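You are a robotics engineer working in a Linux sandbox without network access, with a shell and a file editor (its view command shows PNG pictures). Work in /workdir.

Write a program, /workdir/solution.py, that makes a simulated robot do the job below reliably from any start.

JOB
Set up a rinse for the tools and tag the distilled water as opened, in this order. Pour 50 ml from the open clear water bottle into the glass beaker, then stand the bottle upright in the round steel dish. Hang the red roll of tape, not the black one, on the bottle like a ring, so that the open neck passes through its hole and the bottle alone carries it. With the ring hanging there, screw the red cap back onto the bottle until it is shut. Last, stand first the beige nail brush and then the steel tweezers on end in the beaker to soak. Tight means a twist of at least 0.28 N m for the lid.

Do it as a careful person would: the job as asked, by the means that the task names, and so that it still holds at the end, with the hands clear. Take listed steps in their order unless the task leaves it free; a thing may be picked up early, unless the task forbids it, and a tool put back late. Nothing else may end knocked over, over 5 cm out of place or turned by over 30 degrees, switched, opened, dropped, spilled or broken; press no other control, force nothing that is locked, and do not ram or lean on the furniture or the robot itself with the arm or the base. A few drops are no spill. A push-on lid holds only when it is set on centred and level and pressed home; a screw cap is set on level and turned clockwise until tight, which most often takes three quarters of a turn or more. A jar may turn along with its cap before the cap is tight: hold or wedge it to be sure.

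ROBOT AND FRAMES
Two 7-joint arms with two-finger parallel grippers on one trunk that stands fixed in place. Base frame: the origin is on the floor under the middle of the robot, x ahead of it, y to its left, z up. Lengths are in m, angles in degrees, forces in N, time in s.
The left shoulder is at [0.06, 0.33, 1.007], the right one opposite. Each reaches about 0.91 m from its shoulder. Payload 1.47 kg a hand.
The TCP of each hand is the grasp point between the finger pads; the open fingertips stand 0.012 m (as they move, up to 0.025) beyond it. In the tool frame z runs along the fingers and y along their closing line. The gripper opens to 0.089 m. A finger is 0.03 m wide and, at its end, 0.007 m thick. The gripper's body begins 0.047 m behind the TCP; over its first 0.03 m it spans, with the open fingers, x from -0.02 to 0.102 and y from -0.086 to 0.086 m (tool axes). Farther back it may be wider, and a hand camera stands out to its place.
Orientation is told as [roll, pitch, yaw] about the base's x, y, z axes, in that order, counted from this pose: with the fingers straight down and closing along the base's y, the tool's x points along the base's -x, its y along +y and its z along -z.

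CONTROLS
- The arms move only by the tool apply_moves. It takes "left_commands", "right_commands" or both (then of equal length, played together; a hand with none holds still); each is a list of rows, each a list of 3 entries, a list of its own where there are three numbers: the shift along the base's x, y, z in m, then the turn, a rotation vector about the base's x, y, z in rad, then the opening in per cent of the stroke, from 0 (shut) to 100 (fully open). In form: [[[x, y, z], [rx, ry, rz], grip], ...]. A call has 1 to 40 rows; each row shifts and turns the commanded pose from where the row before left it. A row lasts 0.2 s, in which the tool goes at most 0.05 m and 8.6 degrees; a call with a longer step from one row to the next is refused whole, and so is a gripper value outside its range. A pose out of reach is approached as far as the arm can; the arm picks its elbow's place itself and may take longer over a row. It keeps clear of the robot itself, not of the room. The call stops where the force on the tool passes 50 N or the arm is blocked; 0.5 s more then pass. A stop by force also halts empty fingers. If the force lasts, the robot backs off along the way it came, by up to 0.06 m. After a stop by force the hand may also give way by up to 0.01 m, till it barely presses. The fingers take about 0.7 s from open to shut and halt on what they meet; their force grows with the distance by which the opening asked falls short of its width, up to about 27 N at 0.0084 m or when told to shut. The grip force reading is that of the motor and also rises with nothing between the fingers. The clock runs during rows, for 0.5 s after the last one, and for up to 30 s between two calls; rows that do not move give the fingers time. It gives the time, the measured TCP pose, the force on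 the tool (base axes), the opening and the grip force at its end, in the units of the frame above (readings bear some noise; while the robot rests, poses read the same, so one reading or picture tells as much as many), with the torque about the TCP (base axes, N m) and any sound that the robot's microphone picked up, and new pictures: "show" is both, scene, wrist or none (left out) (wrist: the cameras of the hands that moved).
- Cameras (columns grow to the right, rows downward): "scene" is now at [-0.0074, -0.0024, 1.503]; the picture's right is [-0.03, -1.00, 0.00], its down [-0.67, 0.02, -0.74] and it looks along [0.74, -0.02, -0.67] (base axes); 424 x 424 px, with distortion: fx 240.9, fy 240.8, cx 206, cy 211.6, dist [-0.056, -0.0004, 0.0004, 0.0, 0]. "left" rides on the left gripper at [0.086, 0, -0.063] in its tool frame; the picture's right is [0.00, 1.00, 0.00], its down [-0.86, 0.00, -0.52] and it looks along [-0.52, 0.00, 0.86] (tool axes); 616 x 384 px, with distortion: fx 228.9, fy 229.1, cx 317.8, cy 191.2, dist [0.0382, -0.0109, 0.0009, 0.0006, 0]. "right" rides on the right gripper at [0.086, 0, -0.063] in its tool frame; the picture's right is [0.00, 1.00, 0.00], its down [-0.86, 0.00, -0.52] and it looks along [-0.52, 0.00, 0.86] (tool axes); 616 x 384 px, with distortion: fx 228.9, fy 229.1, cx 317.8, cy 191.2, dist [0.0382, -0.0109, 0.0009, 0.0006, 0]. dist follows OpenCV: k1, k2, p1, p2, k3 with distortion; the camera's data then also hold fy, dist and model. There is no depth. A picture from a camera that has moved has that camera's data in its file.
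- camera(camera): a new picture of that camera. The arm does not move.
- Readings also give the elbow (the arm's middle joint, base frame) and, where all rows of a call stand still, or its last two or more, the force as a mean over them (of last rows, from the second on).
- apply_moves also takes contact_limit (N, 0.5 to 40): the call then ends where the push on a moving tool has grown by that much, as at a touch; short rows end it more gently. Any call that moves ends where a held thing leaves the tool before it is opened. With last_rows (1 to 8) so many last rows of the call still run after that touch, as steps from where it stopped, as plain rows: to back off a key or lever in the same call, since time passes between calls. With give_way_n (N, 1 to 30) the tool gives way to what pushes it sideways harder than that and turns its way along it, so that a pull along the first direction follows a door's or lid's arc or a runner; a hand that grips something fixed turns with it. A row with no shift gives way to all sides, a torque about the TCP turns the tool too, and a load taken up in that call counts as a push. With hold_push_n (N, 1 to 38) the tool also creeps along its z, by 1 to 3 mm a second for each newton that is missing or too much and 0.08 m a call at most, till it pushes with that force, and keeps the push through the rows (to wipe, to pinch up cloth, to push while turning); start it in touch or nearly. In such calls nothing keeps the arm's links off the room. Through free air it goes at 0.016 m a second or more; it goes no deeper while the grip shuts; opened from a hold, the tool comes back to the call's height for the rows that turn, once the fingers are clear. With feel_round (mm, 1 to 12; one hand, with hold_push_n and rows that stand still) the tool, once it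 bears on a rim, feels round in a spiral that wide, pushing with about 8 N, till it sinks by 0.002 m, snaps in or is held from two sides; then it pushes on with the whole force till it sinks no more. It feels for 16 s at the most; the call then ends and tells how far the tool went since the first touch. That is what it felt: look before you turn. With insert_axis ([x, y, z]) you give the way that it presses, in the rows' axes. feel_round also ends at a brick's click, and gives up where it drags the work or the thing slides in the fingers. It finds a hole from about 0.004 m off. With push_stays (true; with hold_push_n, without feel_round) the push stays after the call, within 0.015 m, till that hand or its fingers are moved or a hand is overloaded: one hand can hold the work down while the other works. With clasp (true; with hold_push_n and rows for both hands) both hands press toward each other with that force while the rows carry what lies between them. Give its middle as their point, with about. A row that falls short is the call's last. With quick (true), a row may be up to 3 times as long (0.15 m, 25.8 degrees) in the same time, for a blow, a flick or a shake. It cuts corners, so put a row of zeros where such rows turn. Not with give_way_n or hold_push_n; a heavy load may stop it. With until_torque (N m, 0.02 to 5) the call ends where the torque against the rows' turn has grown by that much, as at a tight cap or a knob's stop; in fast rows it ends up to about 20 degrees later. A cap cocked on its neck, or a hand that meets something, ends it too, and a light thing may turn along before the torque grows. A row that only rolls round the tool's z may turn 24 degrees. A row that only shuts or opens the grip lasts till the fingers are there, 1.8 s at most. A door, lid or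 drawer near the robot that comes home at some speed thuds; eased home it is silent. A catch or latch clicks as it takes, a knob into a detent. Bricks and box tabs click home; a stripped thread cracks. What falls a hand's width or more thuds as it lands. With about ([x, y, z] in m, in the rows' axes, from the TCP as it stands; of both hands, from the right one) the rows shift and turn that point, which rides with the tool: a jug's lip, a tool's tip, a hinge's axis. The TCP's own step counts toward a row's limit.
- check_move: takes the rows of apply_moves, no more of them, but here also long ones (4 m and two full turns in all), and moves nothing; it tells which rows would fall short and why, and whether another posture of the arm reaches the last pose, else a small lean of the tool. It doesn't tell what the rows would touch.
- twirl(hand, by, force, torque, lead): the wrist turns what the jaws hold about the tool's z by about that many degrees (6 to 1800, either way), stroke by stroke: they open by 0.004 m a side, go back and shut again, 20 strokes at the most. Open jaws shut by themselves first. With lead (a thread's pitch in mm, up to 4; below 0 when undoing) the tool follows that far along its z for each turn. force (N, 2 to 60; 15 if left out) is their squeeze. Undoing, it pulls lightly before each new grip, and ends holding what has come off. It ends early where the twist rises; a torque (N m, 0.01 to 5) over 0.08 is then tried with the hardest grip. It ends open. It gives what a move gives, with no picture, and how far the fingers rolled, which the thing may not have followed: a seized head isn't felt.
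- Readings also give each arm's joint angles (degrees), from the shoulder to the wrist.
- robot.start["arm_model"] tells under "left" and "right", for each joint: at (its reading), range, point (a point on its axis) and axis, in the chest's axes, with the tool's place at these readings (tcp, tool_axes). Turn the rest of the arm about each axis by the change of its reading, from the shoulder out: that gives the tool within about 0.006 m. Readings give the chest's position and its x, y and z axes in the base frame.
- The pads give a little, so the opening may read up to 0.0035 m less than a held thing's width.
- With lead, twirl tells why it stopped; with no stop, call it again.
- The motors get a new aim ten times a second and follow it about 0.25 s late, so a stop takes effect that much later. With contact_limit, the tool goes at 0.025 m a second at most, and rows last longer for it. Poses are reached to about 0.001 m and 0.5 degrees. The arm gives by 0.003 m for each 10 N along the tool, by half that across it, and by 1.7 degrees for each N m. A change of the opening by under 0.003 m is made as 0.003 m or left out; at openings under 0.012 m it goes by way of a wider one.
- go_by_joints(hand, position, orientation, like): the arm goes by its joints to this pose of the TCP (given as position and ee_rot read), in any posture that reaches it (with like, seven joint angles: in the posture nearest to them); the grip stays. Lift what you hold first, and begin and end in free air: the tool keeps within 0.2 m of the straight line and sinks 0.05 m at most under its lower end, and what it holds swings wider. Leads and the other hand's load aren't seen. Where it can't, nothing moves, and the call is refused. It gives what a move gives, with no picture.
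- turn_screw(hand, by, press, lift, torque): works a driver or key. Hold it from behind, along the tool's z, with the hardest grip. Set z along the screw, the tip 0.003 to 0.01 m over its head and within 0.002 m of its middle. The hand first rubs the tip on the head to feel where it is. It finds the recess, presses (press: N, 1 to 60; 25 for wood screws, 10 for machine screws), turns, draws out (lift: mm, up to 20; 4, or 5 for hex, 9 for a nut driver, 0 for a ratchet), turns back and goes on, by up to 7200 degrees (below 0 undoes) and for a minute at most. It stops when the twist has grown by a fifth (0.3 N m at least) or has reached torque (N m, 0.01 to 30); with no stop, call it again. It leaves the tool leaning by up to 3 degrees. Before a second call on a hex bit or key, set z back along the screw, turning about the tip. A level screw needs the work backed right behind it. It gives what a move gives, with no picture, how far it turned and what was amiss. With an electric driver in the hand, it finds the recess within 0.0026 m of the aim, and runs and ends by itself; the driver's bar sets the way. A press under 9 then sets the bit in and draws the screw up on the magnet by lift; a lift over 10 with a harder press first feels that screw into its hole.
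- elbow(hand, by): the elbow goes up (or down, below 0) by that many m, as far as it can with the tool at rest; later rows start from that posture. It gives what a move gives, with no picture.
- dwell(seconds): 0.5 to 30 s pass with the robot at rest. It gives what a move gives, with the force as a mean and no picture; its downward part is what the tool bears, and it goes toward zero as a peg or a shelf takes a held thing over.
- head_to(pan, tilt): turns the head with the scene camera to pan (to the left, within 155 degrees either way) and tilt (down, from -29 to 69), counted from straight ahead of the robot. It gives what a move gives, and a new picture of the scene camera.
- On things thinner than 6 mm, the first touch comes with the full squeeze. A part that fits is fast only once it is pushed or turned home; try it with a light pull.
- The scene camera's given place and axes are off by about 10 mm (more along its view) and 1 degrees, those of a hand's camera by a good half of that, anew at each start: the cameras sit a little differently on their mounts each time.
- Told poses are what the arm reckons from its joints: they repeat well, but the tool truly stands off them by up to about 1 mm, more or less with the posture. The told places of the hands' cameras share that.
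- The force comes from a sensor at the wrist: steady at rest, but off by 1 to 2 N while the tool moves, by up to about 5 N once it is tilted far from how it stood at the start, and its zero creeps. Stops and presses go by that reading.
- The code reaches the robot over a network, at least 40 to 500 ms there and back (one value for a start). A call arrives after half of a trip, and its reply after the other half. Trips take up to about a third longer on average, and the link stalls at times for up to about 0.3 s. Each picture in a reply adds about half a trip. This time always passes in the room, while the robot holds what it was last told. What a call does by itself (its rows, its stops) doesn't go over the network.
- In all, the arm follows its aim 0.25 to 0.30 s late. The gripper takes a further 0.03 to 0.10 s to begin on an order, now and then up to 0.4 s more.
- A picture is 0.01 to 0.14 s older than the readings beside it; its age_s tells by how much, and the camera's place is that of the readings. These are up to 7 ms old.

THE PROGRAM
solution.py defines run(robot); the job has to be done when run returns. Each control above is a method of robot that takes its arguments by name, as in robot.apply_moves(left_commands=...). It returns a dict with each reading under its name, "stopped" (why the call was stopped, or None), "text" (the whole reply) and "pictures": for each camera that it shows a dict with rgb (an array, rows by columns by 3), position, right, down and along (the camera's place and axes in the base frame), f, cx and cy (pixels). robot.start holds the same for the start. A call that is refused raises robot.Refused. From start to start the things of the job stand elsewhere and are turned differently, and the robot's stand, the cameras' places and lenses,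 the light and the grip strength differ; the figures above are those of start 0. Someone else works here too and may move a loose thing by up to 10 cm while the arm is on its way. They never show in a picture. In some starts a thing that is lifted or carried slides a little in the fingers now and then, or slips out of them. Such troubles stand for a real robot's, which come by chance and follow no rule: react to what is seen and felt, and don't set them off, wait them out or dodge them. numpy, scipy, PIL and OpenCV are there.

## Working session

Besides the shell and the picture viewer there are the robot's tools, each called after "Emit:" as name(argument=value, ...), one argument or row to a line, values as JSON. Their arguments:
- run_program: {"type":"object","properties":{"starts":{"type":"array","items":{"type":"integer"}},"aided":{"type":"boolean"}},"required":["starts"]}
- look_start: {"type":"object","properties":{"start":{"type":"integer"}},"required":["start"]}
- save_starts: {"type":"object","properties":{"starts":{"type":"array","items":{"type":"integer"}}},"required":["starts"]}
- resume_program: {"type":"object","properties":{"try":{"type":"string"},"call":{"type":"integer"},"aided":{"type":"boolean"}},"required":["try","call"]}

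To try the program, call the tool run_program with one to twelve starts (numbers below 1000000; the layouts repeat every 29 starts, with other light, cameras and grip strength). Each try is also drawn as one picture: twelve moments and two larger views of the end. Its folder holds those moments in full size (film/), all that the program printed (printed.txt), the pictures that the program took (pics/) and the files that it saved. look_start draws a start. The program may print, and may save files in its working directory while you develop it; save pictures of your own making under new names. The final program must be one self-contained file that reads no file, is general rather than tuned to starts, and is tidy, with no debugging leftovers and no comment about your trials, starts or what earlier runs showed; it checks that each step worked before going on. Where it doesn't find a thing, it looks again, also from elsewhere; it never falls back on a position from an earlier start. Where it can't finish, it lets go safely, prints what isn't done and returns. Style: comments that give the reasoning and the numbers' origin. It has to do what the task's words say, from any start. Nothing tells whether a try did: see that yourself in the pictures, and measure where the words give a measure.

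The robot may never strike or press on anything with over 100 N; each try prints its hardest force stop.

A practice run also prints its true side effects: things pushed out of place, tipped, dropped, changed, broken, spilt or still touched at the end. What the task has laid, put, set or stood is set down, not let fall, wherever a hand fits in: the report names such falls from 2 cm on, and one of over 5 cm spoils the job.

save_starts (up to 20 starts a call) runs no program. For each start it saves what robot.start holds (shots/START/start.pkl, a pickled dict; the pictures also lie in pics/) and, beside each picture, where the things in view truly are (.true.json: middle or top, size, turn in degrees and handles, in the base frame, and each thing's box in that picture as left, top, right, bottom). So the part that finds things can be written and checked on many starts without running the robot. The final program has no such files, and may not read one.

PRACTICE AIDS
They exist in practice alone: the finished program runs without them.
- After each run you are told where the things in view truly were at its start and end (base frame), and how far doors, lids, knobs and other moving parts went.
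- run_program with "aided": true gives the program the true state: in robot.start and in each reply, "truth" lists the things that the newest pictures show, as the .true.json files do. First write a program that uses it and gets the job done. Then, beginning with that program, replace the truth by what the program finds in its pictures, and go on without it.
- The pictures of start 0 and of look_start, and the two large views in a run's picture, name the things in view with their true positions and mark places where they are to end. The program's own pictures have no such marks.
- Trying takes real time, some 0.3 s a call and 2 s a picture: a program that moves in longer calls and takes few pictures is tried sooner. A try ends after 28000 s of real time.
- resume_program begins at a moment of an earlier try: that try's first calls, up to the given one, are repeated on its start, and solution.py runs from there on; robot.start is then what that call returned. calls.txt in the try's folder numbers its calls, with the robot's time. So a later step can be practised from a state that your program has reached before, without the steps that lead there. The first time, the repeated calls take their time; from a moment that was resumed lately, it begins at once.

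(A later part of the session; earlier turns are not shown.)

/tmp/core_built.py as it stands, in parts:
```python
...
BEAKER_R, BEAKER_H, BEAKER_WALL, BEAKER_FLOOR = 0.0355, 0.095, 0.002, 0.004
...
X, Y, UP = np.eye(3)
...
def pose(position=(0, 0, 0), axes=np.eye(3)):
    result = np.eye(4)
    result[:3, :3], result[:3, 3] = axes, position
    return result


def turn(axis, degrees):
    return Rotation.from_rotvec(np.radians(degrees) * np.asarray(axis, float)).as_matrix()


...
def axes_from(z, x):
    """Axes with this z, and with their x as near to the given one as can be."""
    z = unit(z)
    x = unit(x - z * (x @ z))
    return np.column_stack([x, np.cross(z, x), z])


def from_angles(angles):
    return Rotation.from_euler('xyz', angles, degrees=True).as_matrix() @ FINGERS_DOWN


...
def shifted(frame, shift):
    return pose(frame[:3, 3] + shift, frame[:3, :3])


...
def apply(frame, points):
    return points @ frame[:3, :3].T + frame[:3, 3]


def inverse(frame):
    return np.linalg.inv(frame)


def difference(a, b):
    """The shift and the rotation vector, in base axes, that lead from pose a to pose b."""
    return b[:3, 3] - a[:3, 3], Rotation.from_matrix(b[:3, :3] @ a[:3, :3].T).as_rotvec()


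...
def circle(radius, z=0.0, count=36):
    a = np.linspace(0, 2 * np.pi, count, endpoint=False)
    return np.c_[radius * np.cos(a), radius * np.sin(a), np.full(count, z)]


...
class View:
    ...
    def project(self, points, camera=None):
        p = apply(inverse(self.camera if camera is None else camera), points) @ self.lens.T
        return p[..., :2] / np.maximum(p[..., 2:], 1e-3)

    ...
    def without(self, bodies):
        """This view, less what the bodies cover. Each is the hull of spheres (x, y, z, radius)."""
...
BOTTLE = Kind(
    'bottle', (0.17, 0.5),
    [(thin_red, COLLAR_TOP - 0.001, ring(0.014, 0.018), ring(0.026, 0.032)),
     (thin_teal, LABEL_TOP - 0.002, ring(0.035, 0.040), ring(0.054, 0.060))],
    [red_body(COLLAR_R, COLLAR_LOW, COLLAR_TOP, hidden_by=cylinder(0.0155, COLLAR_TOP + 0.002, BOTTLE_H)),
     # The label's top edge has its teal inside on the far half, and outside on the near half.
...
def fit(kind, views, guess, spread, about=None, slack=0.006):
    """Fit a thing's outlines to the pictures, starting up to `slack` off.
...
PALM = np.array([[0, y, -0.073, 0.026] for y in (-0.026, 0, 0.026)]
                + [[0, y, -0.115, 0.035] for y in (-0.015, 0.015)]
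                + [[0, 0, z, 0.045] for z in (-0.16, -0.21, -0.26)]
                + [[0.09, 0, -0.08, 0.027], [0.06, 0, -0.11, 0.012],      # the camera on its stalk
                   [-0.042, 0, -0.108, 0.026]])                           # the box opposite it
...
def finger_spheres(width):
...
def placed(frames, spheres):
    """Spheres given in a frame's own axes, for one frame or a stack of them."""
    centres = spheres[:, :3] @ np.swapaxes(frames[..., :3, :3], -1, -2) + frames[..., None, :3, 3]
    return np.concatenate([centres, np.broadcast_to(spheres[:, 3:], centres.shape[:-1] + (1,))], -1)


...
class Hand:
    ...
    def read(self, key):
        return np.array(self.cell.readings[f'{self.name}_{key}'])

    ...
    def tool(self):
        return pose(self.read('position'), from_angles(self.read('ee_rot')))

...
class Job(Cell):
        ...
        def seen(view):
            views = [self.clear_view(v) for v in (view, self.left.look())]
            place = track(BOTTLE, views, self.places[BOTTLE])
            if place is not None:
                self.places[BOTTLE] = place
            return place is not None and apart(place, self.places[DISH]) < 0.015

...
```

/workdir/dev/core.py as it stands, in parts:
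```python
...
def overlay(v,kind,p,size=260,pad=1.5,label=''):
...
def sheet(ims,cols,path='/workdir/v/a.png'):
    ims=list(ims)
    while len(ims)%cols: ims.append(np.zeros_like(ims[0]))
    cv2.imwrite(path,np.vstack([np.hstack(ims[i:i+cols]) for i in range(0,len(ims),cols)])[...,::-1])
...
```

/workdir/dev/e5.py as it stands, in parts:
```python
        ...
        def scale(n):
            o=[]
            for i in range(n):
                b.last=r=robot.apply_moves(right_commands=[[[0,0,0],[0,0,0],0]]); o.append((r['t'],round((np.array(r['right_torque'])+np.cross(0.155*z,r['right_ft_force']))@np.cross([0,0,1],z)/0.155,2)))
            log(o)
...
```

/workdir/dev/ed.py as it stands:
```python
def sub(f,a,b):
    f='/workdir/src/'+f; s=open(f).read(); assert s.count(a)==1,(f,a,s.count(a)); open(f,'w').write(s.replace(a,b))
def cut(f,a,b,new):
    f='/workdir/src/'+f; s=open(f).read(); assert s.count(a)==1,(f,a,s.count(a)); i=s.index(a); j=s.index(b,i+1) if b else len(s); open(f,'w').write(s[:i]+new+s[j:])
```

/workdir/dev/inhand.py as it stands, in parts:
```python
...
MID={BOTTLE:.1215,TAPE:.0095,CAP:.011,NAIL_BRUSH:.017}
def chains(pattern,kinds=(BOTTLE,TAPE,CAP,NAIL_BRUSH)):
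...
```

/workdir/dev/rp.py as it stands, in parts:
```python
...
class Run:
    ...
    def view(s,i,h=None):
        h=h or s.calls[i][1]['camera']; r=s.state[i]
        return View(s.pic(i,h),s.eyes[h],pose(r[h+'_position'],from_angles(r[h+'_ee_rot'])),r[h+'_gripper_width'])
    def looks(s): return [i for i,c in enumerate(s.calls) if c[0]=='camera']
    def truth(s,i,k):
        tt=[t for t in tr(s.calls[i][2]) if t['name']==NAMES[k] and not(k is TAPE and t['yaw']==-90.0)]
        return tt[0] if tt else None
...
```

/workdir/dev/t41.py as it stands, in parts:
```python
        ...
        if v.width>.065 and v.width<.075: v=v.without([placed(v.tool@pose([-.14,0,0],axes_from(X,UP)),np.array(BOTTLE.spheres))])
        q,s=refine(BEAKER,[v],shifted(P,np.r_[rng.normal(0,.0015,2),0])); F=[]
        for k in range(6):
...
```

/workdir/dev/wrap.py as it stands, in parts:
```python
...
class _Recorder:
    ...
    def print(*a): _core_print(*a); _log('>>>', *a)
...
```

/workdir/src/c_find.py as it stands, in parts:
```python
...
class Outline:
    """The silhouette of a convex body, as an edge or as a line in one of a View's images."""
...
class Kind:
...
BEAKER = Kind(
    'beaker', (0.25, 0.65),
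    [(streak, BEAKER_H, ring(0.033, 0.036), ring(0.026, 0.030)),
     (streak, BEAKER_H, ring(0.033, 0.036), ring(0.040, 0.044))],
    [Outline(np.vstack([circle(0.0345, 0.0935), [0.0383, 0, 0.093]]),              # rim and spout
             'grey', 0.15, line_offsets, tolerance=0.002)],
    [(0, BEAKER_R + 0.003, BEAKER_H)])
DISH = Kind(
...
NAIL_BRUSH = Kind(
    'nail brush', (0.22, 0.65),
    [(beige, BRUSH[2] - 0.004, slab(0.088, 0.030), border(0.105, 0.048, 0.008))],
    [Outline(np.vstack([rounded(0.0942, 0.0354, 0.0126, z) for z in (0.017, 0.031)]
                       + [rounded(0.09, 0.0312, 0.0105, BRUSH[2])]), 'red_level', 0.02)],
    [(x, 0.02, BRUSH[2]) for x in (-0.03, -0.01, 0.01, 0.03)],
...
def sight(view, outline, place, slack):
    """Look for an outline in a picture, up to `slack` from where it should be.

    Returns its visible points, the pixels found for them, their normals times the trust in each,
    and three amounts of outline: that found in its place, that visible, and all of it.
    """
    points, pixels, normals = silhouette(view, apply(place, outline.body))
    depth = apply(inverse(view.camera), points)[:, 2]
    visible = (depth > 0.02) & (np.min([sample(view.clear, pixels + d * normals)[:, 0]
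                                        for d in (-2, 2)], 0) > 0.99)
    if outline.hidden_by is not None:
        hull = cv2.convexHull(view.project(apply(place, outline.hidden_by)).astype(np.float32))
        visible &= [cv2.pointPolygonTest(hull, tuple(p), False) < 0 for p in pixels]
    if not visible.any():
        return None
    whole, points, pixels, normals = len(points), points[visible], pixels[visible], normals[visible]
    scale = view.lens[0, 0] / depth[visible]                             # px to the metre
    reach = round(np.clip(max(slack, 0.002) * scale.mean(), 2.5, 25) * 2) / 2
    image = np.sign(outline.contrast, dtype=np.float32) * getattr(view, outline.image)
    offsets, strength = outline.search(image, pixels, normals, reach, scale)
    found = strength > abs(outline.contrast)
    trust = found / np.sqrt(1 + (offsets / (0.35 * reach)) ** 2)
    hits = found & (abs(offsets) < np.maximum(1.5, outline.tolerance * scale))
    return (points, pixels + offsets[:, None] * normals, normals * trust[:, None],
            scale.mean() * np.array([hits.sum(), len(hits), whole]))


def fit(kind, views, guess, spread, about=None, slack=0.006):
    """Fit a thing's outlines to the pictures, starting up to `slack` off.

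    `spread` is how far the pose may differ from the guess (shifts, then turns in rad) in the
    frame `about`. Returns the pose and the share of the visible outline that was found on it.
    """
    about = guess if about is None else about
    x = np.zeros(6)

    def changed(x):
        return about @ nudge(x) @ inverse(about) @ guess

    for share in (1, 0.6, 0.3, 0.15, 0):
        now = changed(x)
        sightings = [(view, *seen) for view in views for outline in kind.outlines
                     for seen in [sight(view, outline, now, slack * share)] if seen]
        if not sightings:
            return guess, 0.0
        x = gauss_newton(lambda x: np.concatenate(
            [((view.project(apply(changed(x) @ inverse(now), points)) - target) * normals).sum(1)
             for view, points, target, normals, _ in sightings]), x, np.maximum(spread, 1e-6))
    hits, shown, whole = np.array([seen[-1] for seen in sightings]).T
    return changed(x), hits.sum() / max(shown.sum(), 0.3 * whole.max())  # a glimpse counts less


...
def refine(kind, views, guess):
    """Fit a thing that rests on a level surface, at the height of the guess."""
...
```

View /workdir/v/a.png

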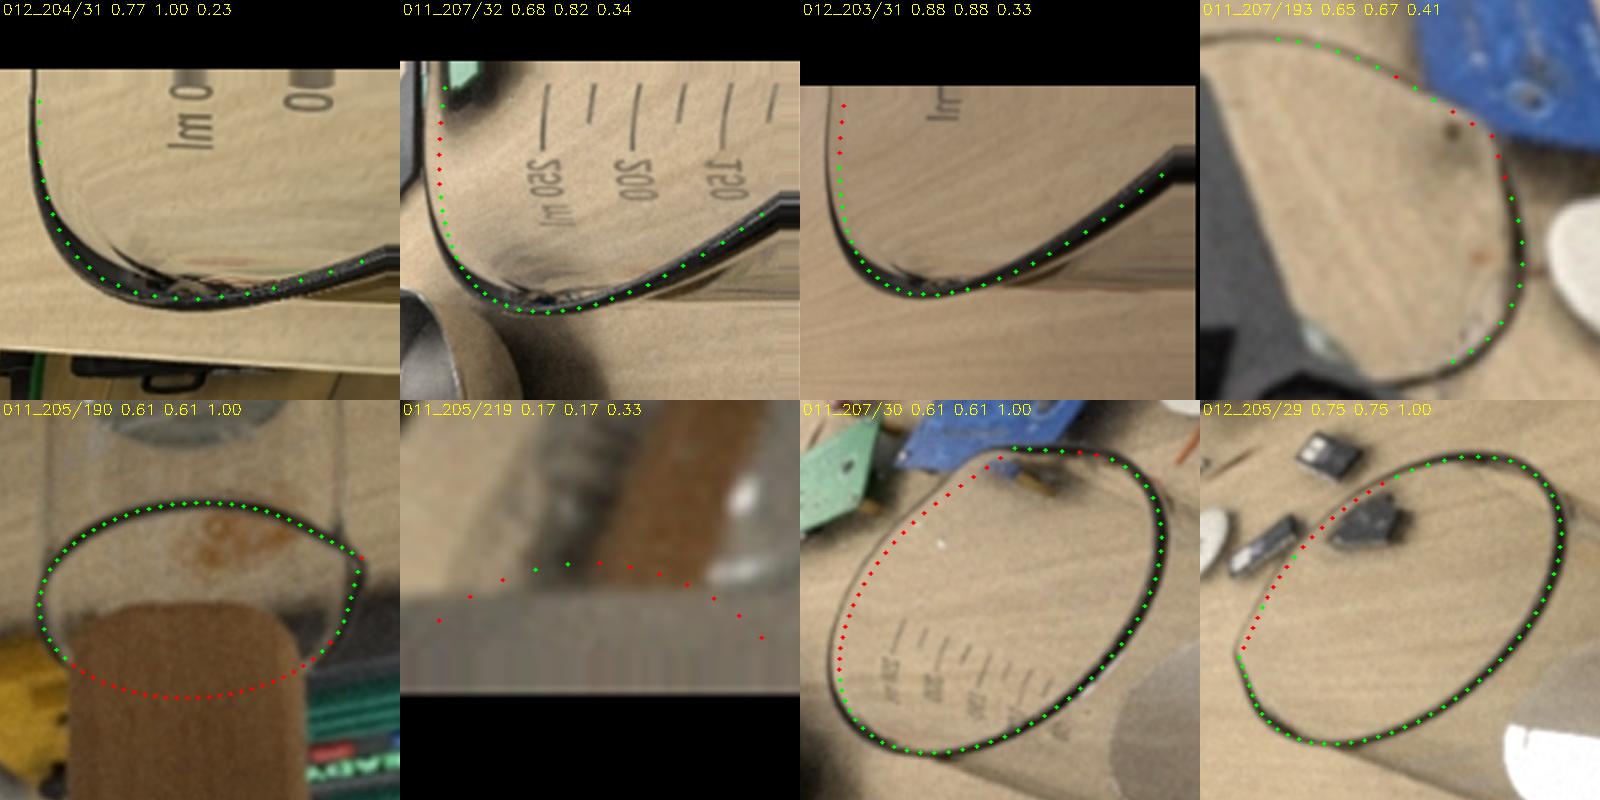

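```bash
cd /workdir/dev; export OMP_NUM_THREADS=1 OPENBLAS_NUM_THREADS=1; python3 - <<'E'
from ed import *
cut('c_find.py','    [Outline(np.vstack([circle(0.0345, 0.0935)','    [(0, BEAKER_R + 0.003','''    [Outline(np.vstack([circle(0.0348, BEAKER_H), circle(0.0344, 0.093), [0.0384, 0, 0.094]]),
             'grey', 0.15, line_offsets, tolerance=0.0025)],                     # rim and spout
''')
sub('c_find.py','max(slack, 0.002) * scale.mean()','max(slack, outline.tolerance, 0.002) * scale.mean()')
sub('c_find.py','and three amounts of outline: that found in its place, that visible, and all of it.','and three amounts of outline: that found in its place, that visible, and the least worth trusting.')
sub('c_find.py','len(hits), whole]))','len(hits), min(0.3 * whole, 13)]))')
sub('c_find.py','''    hits, shown, whole = np.array([seen[-1] for seen in sightings]).T
    return changed(x), hits.sum() / max(shown.sum(), 0.3 * whole.max())  # a glimpse counts less''','''    hits, shown, least = np.array([seen[-1] for seen in sightings]).T
    return changed(x), hits.sum() / max(shown.sum(), least.max())''')
s=open('t41.py').read()
s=s.replace("        q,s=refine(BEAKER,[v],shifted","""        if .034<v.width<.038 and R.truth(i,NAIL_BRUSH): v=v.without([np.array([[*(np.array(R.truth(i,NAIL_BRUSH)['centre'])+z*UP),.021] for z in (-.03,.03)])])
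        q,s=refine(BEAKER,[v],shifted""")
open('t41.py','w').write(s)
E
time python3 t41.py '01[12]*'
```

```text
pour/look0 205/30:0.82(2mm,F0.55) 206/30:0.93(3mm,F0.36) 207/30:0.80(6mm,F0.38) 208/30:0.99(4mm,F0.37) 203/29:0.90(4mm,F0.32) 204/29:1.00(2mm,F0.54) 204/46:1.00(2mm,F0.40) 204/63:1.00(2mm,F0.23) 204/105:1.00(2mm,F0.62) 204/122:1.00(2mm,F0.39) 204/139:0.98(2mm,F0.33) 204/181:1.00(2mm,F0.18) 205/29:0.79(1mm,F0.28) 206/29:0.92(4mm,F0.73)
pour/look1 205/32:1.00(1mm,F0.77) 206/32:0.94(3mm,F0.62) 207/32:1.00(4mm,F0.23) 208/32:1.00(9mm,F0.30) 203/31:0.95(4mm,F0.20) 204/31:1.00(5mm,F0.00) 204/48:1.00(6mm,F0.82) 204/65:0.85(4mm,F0.54) 204/107:0.92(7mm,F0.85) 204/124:0.85(6mm,F0.75) 204/141:0.92(6mm,F0.35) 204/183:1.00(6mm,F0.53) 205/31:1.00(1mm,F0.62) 206/31:0.94(4mm,F0.52)
soak/look 205/190:0.98(4mm,F0.40) 205/232:0.57(3mm,F0.32) 206/173:1.00(4mm,F0.17) 206/181:1.00(4mm,F0.46) 206/189:1.00(5mm,F0.52) 206/197:1.00(6mm,F0.53) 207/185:0.86(6mm,F0.30) 207/193:0.50(5mm,F0.39) 207/201:0.71(2mm,F0.16) 207/209:0.75(3mm,F0.38) 208/184:1.00(1mm,F0.40) 208/192:1.00(4mm,F0.33) 208/200:1.00(4mm,F0.15) 208/208:1.00(1mm,F0.17) 203/156:1.00(3mm,F0.17) 203/178:0.91(4mm,F0.18) 204/315:0.84(0mm,F0.24) 204/355:0.89(1mm,F0.32) 205/155:1.00(1mm,F0.45) 205/177:0.91(1mm,F0.29) 206/157:0.93(1mm,F0.26)
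soak/watch/look 205/199:0.72(1mm,F0.20)
soak/where/watch/look 205/212:0.70(2mm,F0.33) 205/219:0.28(3mm,F0.26)
pour/let_run/look 203/45:0.95(4mm,F0.25) 204/197:1.00(3mm,F0.41) 205/45:1.00(1mm,F0.46) 206/45:0.97(3mm,F0.50)
over_beaker/watch/look 203/165:1.00(2mm,F0.22) 203/187:1.00(2mm,F0.21) 204/324:0.91(2mm,F0.25) 204/364:0.85(2mm,F0.19) 205/164:0.77(2mm,F0.16) 205/186:0.91(2mm,F0.16) 206/166:0.91(4mm,F0.13)
pour/where/watch/look 204/37:0.99(1mm,F0.35) 204/40:0.96(1mm,F0.30) 204/54:0.97(1mm,F0.24) 204/57:0.97(1mm,F0.26) 204/96:0.96(1mm,F0.20) 204/99:0.96(1mm,F0.35) 204/113:0.99(1mm,F0.22) 204/116:0.96(1mm,F0.26) 204/130:0.97(1mm,F0.23) 204/133:0.90(2mm,F0.25) 204/172:1.00(2mm,F0.17) 204/175:0.96(1mm,F0.18)
real	0m34.363s
user	0m34.624s
sys	0m0.264s
```

```bash
cd /workdir/dev; export OMP_NUM_THREADS=1 OPENBLAS_NUM_THREADS=1; cat > t34.py <<'E'
from inhand import *
SP=lambda p:np.array([.005,.001,.005,0,p,0])
def old(k,v,thing):
    slid,turned=(fit(k,[v],thing,SP(p),v.tool@pose(.012*UP),slack=.008) for p in (0,.1))
    return turned if turned[1]>slid[1]+.2 else slid
def free(k,v,thing,s=.1): return fit(k,[v],thing,SP(s),v.tool@pose(.012*UP),slack=.008)
def multi(k,v,thing):
    pads=v.tool@pose(.012*UP)
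    slid=max((fit(k,[v],shifted(thing,v.tool[:3,:3]@[x,0,z]),SP(0),pads,slack=.006) for x,z in ((0,0),(.006,0),(-.006,0),(0,.006),(0,-.006))),key=lambda f:f[1])
    turned=fit(k,[v],slid[0],SP(.1),pads,slack=.006)
    return turned if turned[1]>slid[1]+.05 else slid
for d,k,g0,L in chains(sys.argv[1],[eval(x) for x in sys.argv[2].split(',')]):
    print(d,k.name,[i for i,_,_ in L],'true tilt',[t['tilt'] for _,_,t in L])
    for f in [eval(x) for x in sys.argv[3].split(',')]:
        g=g0; out=[]
        for i,v,t in L:
            p,s=f(k,v,v.tool@g)
            if s>.4: g=inverse(v.tool)@p
            p=v.tool@g; e=(apply(p,MID[k]*UP)-t['centre'])@v.tool[:3,:3]*1000
            pitch=np.degrees(difference(g0,g)[1][1])
            out.append(f'{s:.2f} ({e[0]:.0f},{e[2]:.0f}) {pitch:+.1f}')
        print('   ',f.__name__.ljust(6),' | '.join(out))
E
python3 t34.py '01[12]*' BOTTLE free,multi
```

```text
011_start205 bottle [20, 22, 30, 32, 111, 114] true tilt [0, 0, 70, 89, 1, 1]
    free   0.93 (0,0) -0.6 | 0.87 (-0,1) -0.4 | 0.79 (-1,0) +0.2 | 0.74 (-1,-1) -0.3 | 0.91 (-1,-0) -1.2 | 0.92 (0,1) -0.8
    multi  0.91 (0,0) -0.0 | 0.88 (-0,2) -0.0 | 0.81 (-1,1) -0.0 | 0.73 (-1,-0) -0.0 | 0.87 (-0,1) -0.0 | 0.88 (0,1) -0.0
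011_start206 bottle [20, 22, 30, 32, 97, 100] true tilt [0, 0, 70, 89, 6, 6]
    free   0.95 (-3,1) -0.2 | 0.97 (-2,1) -0.1 | 0.86 (-2,1) +1.7 | 0.73 (2,12) +9.0 | 0.73 (-0,10) +7.6 | 0.98 (-2,-1) +1.1
    multi  0.94 (-3,1) -0.0 | 0.96 (-2,1) -0.0 | 0.85 (-3,0) +0.0 | 0.79 (-2,-3) +0.0 | 1.00 (-2,-1) +1.1 | 0.98 (-2,-1) +1.1
011_start207 bottle [20, 22, 30, 32, 92, 95] true tilt [0, 0, 70, 90, 1, 1]
    free   0.94 (0,3) -1.5 | 0.93 (-0,4) -1.4 | 0.71 (-1,4) -1.2 | 0.81 (-4,3) -4.6 | 0.72 (-2,3) -4.6 | 0.74 (-2,2) -4.9
    multi  0.98 (0,3) -1.5 | 0.97 (-0,3) -1.5 | 0.72 (-1,4) -1.5 | 0.81 (-4,3) -4.8 | 0.75 (-2,2) -4.8 | 0.86 (-0,-11) -7.1
011_start208 bottle [20, 22, 30, 32, 91, 94] true tilt [0, 0, 69, 88, 3, 2]
    free   0.92 (-3,0) -3.3 | 0.79 (-3,-0) -3.4 | 0.70 (-4,0) -3.9 | 0.69 (-5,-1) -4.2 | 0.85 (-2,0) -3.8 | 0.77 (-3,1) -3.6
    multi  0.91 (-3,0) -3.3 | 0.79 (-3,-0) -3.3 | 0.72 (-4,-3) -3.3 | 0.72 (-5,-2) -3.3 | 0.87 (-2,1) -3.3 | 0.78 (-3,1) -3.3
012_start203 bottle [21, 29, 31, 45, 84, 87] true tilt [0, 70, 89, 89, 2, 2]
    free   0.87 (2,1) -1.3 | 0.85 (2,2) -1.4 | 0.77 (-1,3) -1.8 | 0.77 (-1,3) -1.8 | 0.83 (-1,3) -1.3 | 0.80 (0,2) -1.4
    multi  0.93 (2,4) -0.0 | 0.81 (2,4) -0.0 | 0.78 (-1,3) -1.8 | 0.79 (-0,-0) -1.8 | 0.86 (0,-3) -1.8 | 0.88 (1,-4) -1.8
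012_start204 bottle [21, 29, 31, 46, 48, 63, 65] true tilt [1, 70, 89, 70, 89, 70, 89]
    free   0.95 (0,-0) -0.4 | 0.92 (-1,1) -0.3 | 0.89 (-2,1) +0.2 | 0.92 (-1,0) -0.3 | 0.90 (-2,1) +0.3 | 0.92 (-1,-0) +0.6 | 0.90 (-2,0) +0.8
    multi  0.96 (0,0) -0.0 | 0.93 (-1,1) -0.0 | 0.89 (-2,1) -0.0 | 0.92 (-1,0) -0.0 | 0.90 (-2,1) -0.0 | 0.93 (-1,-1) -0.0 | 0.90 (-2,-1) -0.0
012_start204 bottle [87, 105, 107, 122, 124, 139, 141] true tilt [0, 70, 89, 70, 89, 70, 89]
    free   0.99 (0,-1) +0.2 | 0.93 (-1,-1) +0.3 | 0.89 (-2,2) +1.8 | 0.92 (-2,-3) -0.5 | 0.92 (-3,-5) -1.2 | 0.92 (-2,-1) -0.5 | 0.91 (-3,-2) -0.7
    multi  0.98 (0,-1) +0.0 | 0.94 (-1,-1) +0.0 | 0.92 (-2,-2) +0.0 | 0.94 (-2,-1) -0.0 | 0.92 (-3,-2) -0.0 | 0.95 (-2,-0) -0.0 | 0.92 (-3,-0) -0.0
012_start204 bottle [163, 181, 183, 197, 230, 233] true tilt [3, 70, 89, 89, 2, 3]
    free   0.77 (2,1) -4.2 | 0.66 (-0,-1) -4.9 | 0.19 (-1,-1) -4.9 | 0.39 (-1,-1) -4.9 | 0.21 (-1,8) -4.9 | 0.31 (-1,8) -4.9
    multi  0.74 (3,5) -0.0 | 0.74 (-5,2) -0.0 | 0.87 (-5,-11) -3.2 | 0.87 (-5,-11) -3.2 | 0.91 (-2,-9) -3.2 | 0.91 (-2,-11) -3.2
012_start205 bottle [21, 29, 31, 45, 83, 86] true tilt [0, 70, 89, 89, 0, 0]
    free   0.90 (0,-0) -0.4 | 0.86 (-1,-0) +0.2 | 0.81 (-2,1) +0.2 | 0.80 (-1,1) +0.3 | 0.90 (0,1) -0.3 | 0.87 (0,1) -0.1
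    multi  0.90 (0,0) -0.0 | 0.87 (-1,-0) -0.0 | 0.80 (-2,0) +0.0 | 0.80 (-1,1) +0.0 | 0.90 (0,1) +0.0 | 0.89 (0,-2) +0.0
012_start206 bottle [21, 29, 31, 45, 74, 77] true tilt [0, 70, 89, 88, 1, 1]
    free   0.97 (-2,1) +0.5 | 0.78 (-2,3) +2.2 | 0.75 (-2,0) +1.3 | 0.76 (-2,1) +1.2 | 0.99 (-3,-0) +0.8 | 0.99 (-2,-1) +0.7
    multi  0.97 (-2,1) +0.0 | 0.84 (-2,-1) +0.0 | 0.78 (-2,-2) +0.0 | 0.77 (-2,-1) +0.0 | 0.99 (-3,-1) +0.8 | 0.99 (-2,-1) +0.8
```

```bash
cd /workdir/dev; export OMP_NUM_THREADS=1 OPENBLAS_NUM_THREADS=1; cat > t43.py <<'E'
from rp import *
ims=[]
for d in sorted(glob.glob('/workdir/runs/'+sys.argv[1])):
    R=Run(d); log=open(d+'/log.txt').read().split('\n'); who={int(l.split()[0]):l.split()[2] for l in log if l[:1].isdigit() and len(l.split())>2}
    for i in R.looks():
        t=R.truth(i,BOTTLE); r=R.state[i]
        if R.calls[i][1]['camera']!='left' or not t or not .065<r['right_gripper_width']<.075 or t['centre'][2]<.9 or 'stand_b' not in who[i]+who[i-1] and 'set_in' not in who[i]: continue
        v=R.view(i); T=pose(r['right_position'],from_angles(r['right_ee_rot']))
        v=v.without([s[None] for s in placed(T,np.vstack([PALM,finger_spheres(.07)]))][:0])
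        P=pose(np.array(t['centre'])-.1215*UP,axes_from(UP,T[:3,2])); out=[]
        for a in (-4,0,4):
            top=P@pose(.22*UP); g=top@pose(axes=turn(Y,a))@pose(-.22*UP)
            q,s=fit(BOTTLE,[v],g,np.array([.005,.005,0,.03,.08,0]),top,slack=.008)
            e=(apply(q,.1215*UP)-t['centre'])@P[:3,:3]*1000; w=np.degrees(difference(P,q)[1]@P[:3,:3])
            out.append(f'{s:.2f} ({e[0]:.0f},{e[1]:.0f}) p{w[1]:+.1f} r{w[0]:+.1f}')
            if a==0: ims.append(overlay(v,BOTTLE,q,300,1.7,f'{d[-3:]}/{i}'))
        print(d[-12:],i,'tilt',t['tilt'],' | '.join(out))
sheet(ims,4)
E
python3 t43.py '01[12]*'
```

```text
011_start205 110 tilt 1 0.27 (2,-2) p-2.2 r-0.1 | 0.26 (-0,-1) p-0.5 r-1.3 | 0.24 (-7,3) p+2.3 r-1.1
011_start205 113 tilt 1 0.42 (1,-2) p-1.2 r-1.2 | 0.38 (-0,-2) p-1.1 r-1.2 | 0.36 (-1,-2) p-1.2 r-1.4
011_start206 96 tilt 6 0.09 (4,6) p-0.4 r+0.3 | 0.09 (3,7) p+0.8 r+0.2 | 0.07 (-13,-4) p+7.3 r-1.1
011_start206 99 tilt 6 0.15 (13,6) p-1.6 r+2.7 | 0.09 (-1,2) p+0.5 r+0.5 | 0.10 (-0,1) p+1.1 r+1.2
011_start207 91 tilt 1 0.02 (1,2) p-1.6 r+0.4 | 0.02 (-3,-0) p+1.7 r-0.1 | 0.02 (-3,1) p+2.6 r+0.1
011_start207 94 tilt 1 0.27 (1,-3) p-0.5 r+0.4 | 0.27 (1,-3) p-0.4 r+0.1 | 0.25 (1,-3) p-0.2 r-0.0
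011_start208 90 tilt 3 0.08 (8,2) p-7.9 r+0.1 | 0.15 (1,-2) p+2.7 r+0.5 | 0.11 (-8,2) p+5.8 r+0.4
011_start208 93 tilt 2 0.27 (-1,1) p-1.9 r-0.9 | 0.27 (-0,1) p-1.0 r-0.8 | 0.27 (-2,2) p-1.7 r-1.0
012_start203 83 tilt 2 0.10 (9,-2) p-2.3 r-1.1 | 0.11 (7,1) p-2.9 r-1.3 | 0.07 (-1,-4) p+1.4 r-1.3
012_start203 86 tilt 2 0.44 (1,-3) p-1.0 r+0.7 | 0.43 (1,-3) p-1.1 r+0.7 | 0.43 (1,-4) p-1.0 r+0.7
012_start204 229 tilt 2 0.51 (3,5) p-3.7 r+3.2 | 0.56 (-1,1) p-1.3 r+1.1 | 0.52 (-2,0) p-0.7 r+0.7
012_start204 232 tilt 3 0.41 (2,4) p-4.4 r+2.2 | 0.59 (-2,1) p-2.1 r+0.5 | 0.52 (-2,2) p-1.7 r+1.0
012_start205 82 tilt 0 0.31 (3,0) p-2.7 r+1.0 | 0.26 (1,0) p-1.4 r-0.2 | 0.18 (-1,3) p+0.2 r-0.8
012_start205 85 tilt 0 0.41 (0,-1) p-2.1 r-1.8 | 0.38 (-0,-0) p-1.9 r-2.4 | 0.37 (-0,-0) p-1.7 r-2.3
012_start206 73 tilt 1 0.06 (9,-0) p-1.8 r+0.8 | 0.08 (6,1) p-0.4 r+0.9 | 0.04 (-7,-0) p+4.0 r+0.0
012_start206 76 tilt 1 0.22 (1,-1) p+1.3 r+0.8 | 0.21 (0,-2) p+1.8 r+0.6 | 0.20 (-2,-4) p+2.7 r-0.4
```

View /workdir/v/a.png

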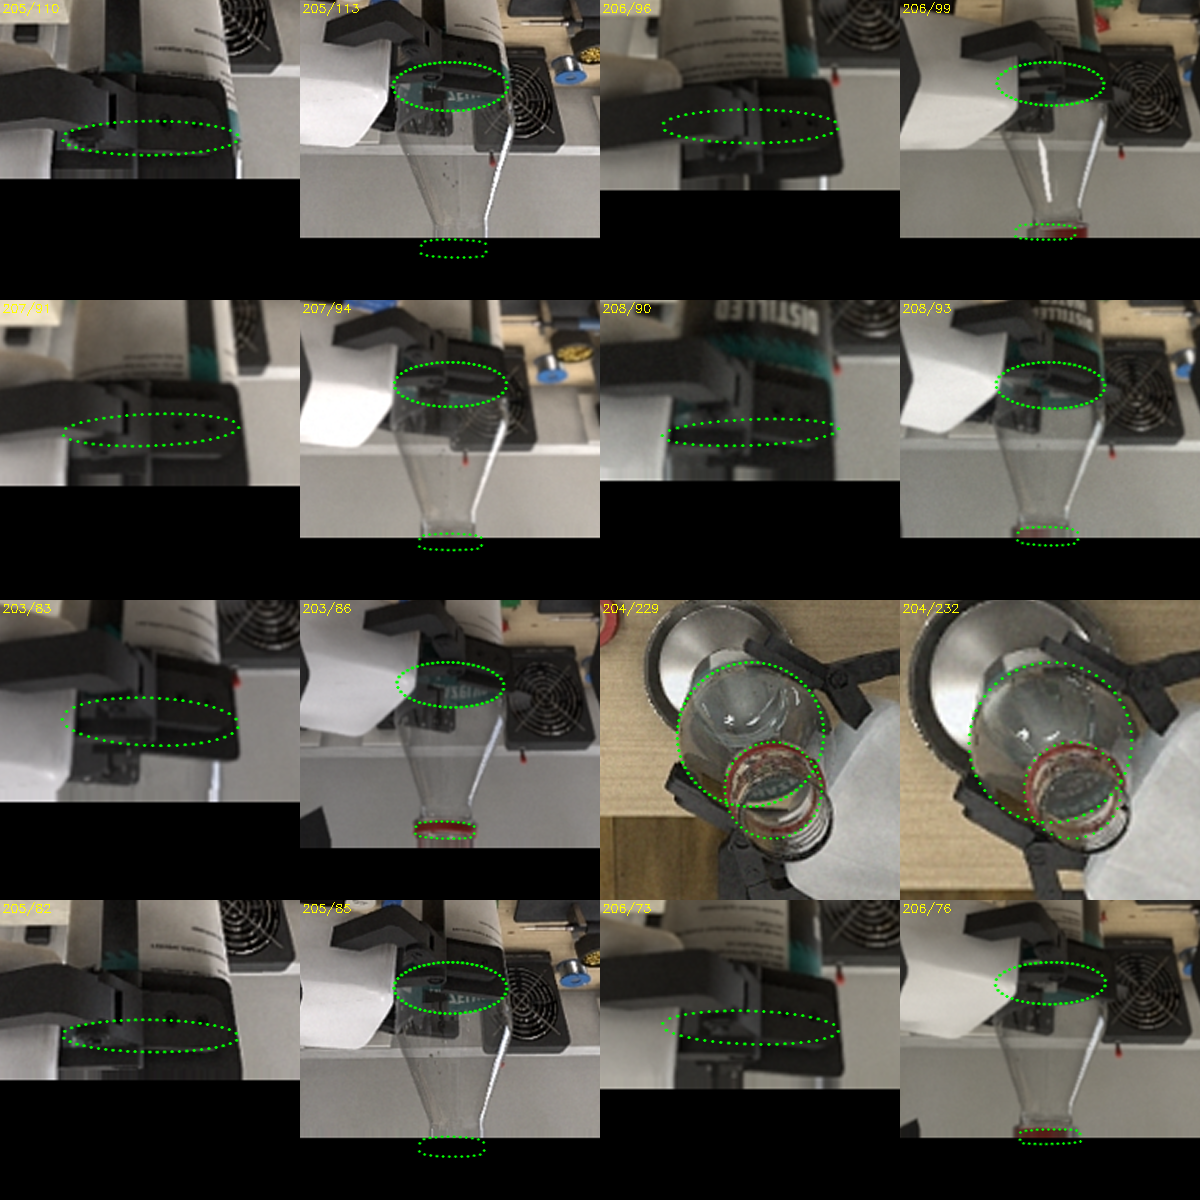

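```bash
cd /workdir/dev; export OMP_NUM_THREADS=1 OPENBLAS_NUM_THREADS=1; cat > t44.py <<'E'
from rp import *
ims=[]
for d,i in (('012_start203',86),('012_start205',85),('012_start206',76),('011_start207',94),('011_start208',93),('011_start208',90)):
    R=Run(d); v=R.view(i); t=R.truth(i,BOTTLE); c=v.project(np.array(t['centre'])-.06*UP); k=2.6
    M=np.array([[-k,0,250+k*c[0]],[0,-k,250+k*c[1]]]); ims.append(cv2.warpAffine(v.rgb,M,(500,500),flags=cv2.INTER_CUBIC))
sheet(ims,3)
E
python3 t44.py
```

```text
(no output)
```

View /workdir/v/a.png

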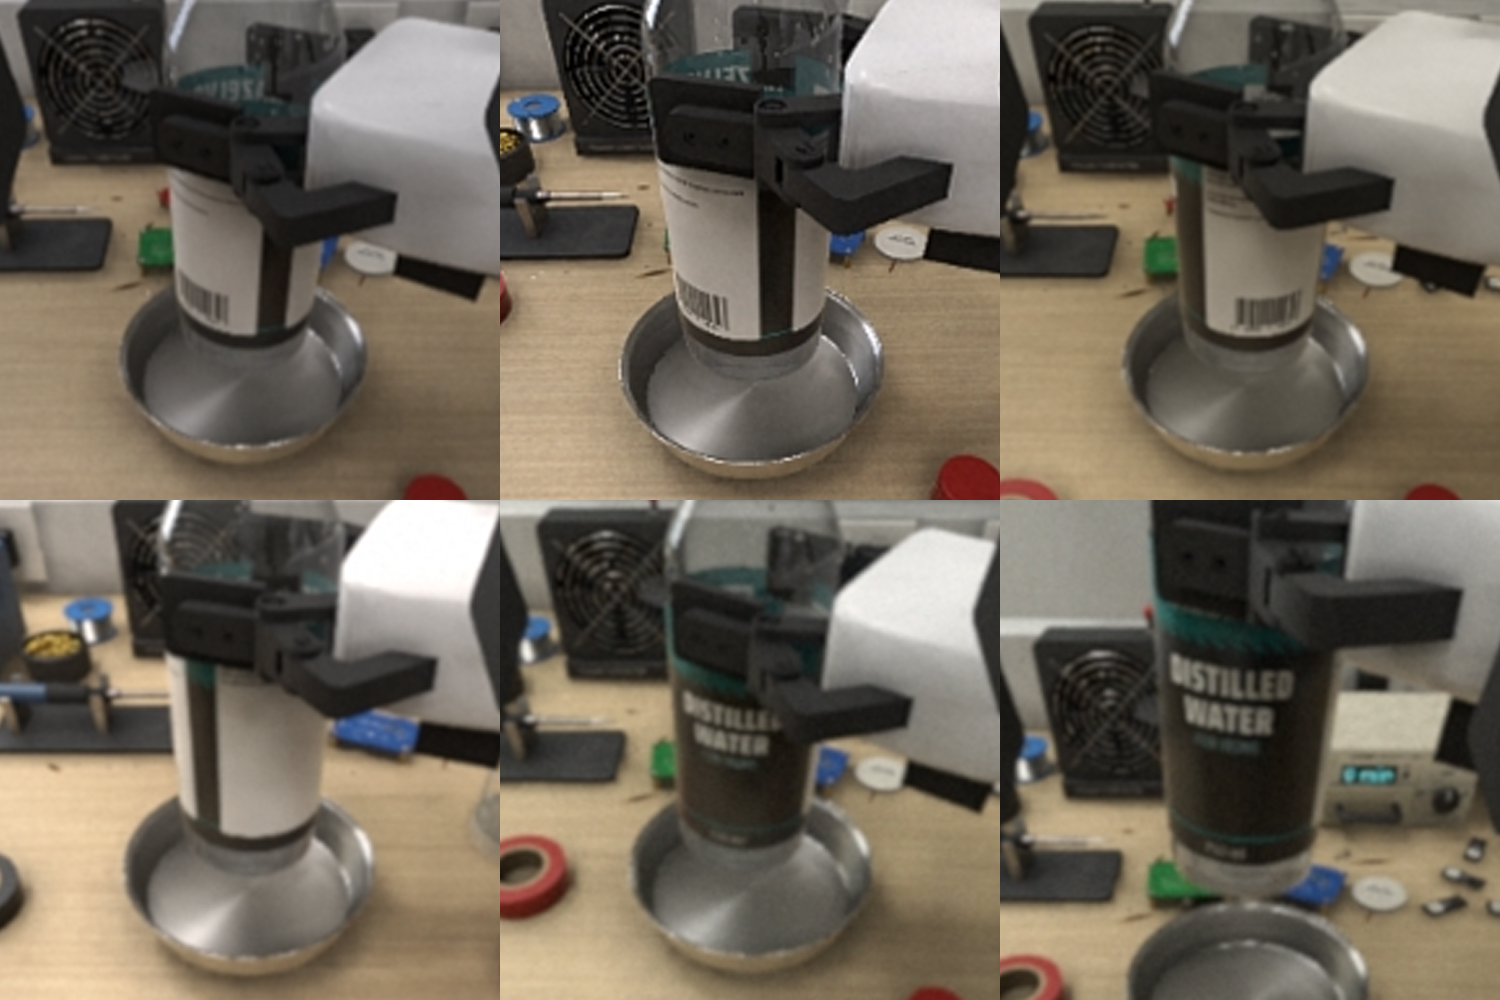

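```bash
cd /workdir; ls; wc -l src/*; cat build.sh; ls runs | tail -30
```

```text
build.sh
dev
pics
runs
shots
solution.py
src
start0
tab.py
v
  139 src/a_base.py
  280 src/b_camera.py
  344 src/c_find.py
  303 src/d_arm.py
  464 src/e_hand.py
  475 src/f_job.py
 2005 total
#!/bin/sh
# ./build.sh dev -> with the logging wrapper; ./build.sh -> the final program
cd /workdir; cat src/*.py > solution.py
[ "$1" = dev ] && cat dev/wrap.py >> solution.py
python3 -c "import ast;ast.parse(open('/workdir/solution.py').read())"; wc -l solution.py
006_start32
006_start33
006_start34
006_start35
006_start36
006_start37
006_start38
006_start39
006_start40
007_start0
007_start29
007_start58
007_start87
008_start0
008_start29
008_start58
008_start87
009_start0
010_start101
010_start109
010_start113
010_start116
011_start205
011_start206
011_start207
011_start208
012_start203
012_start204
012_start205
012_start206
```

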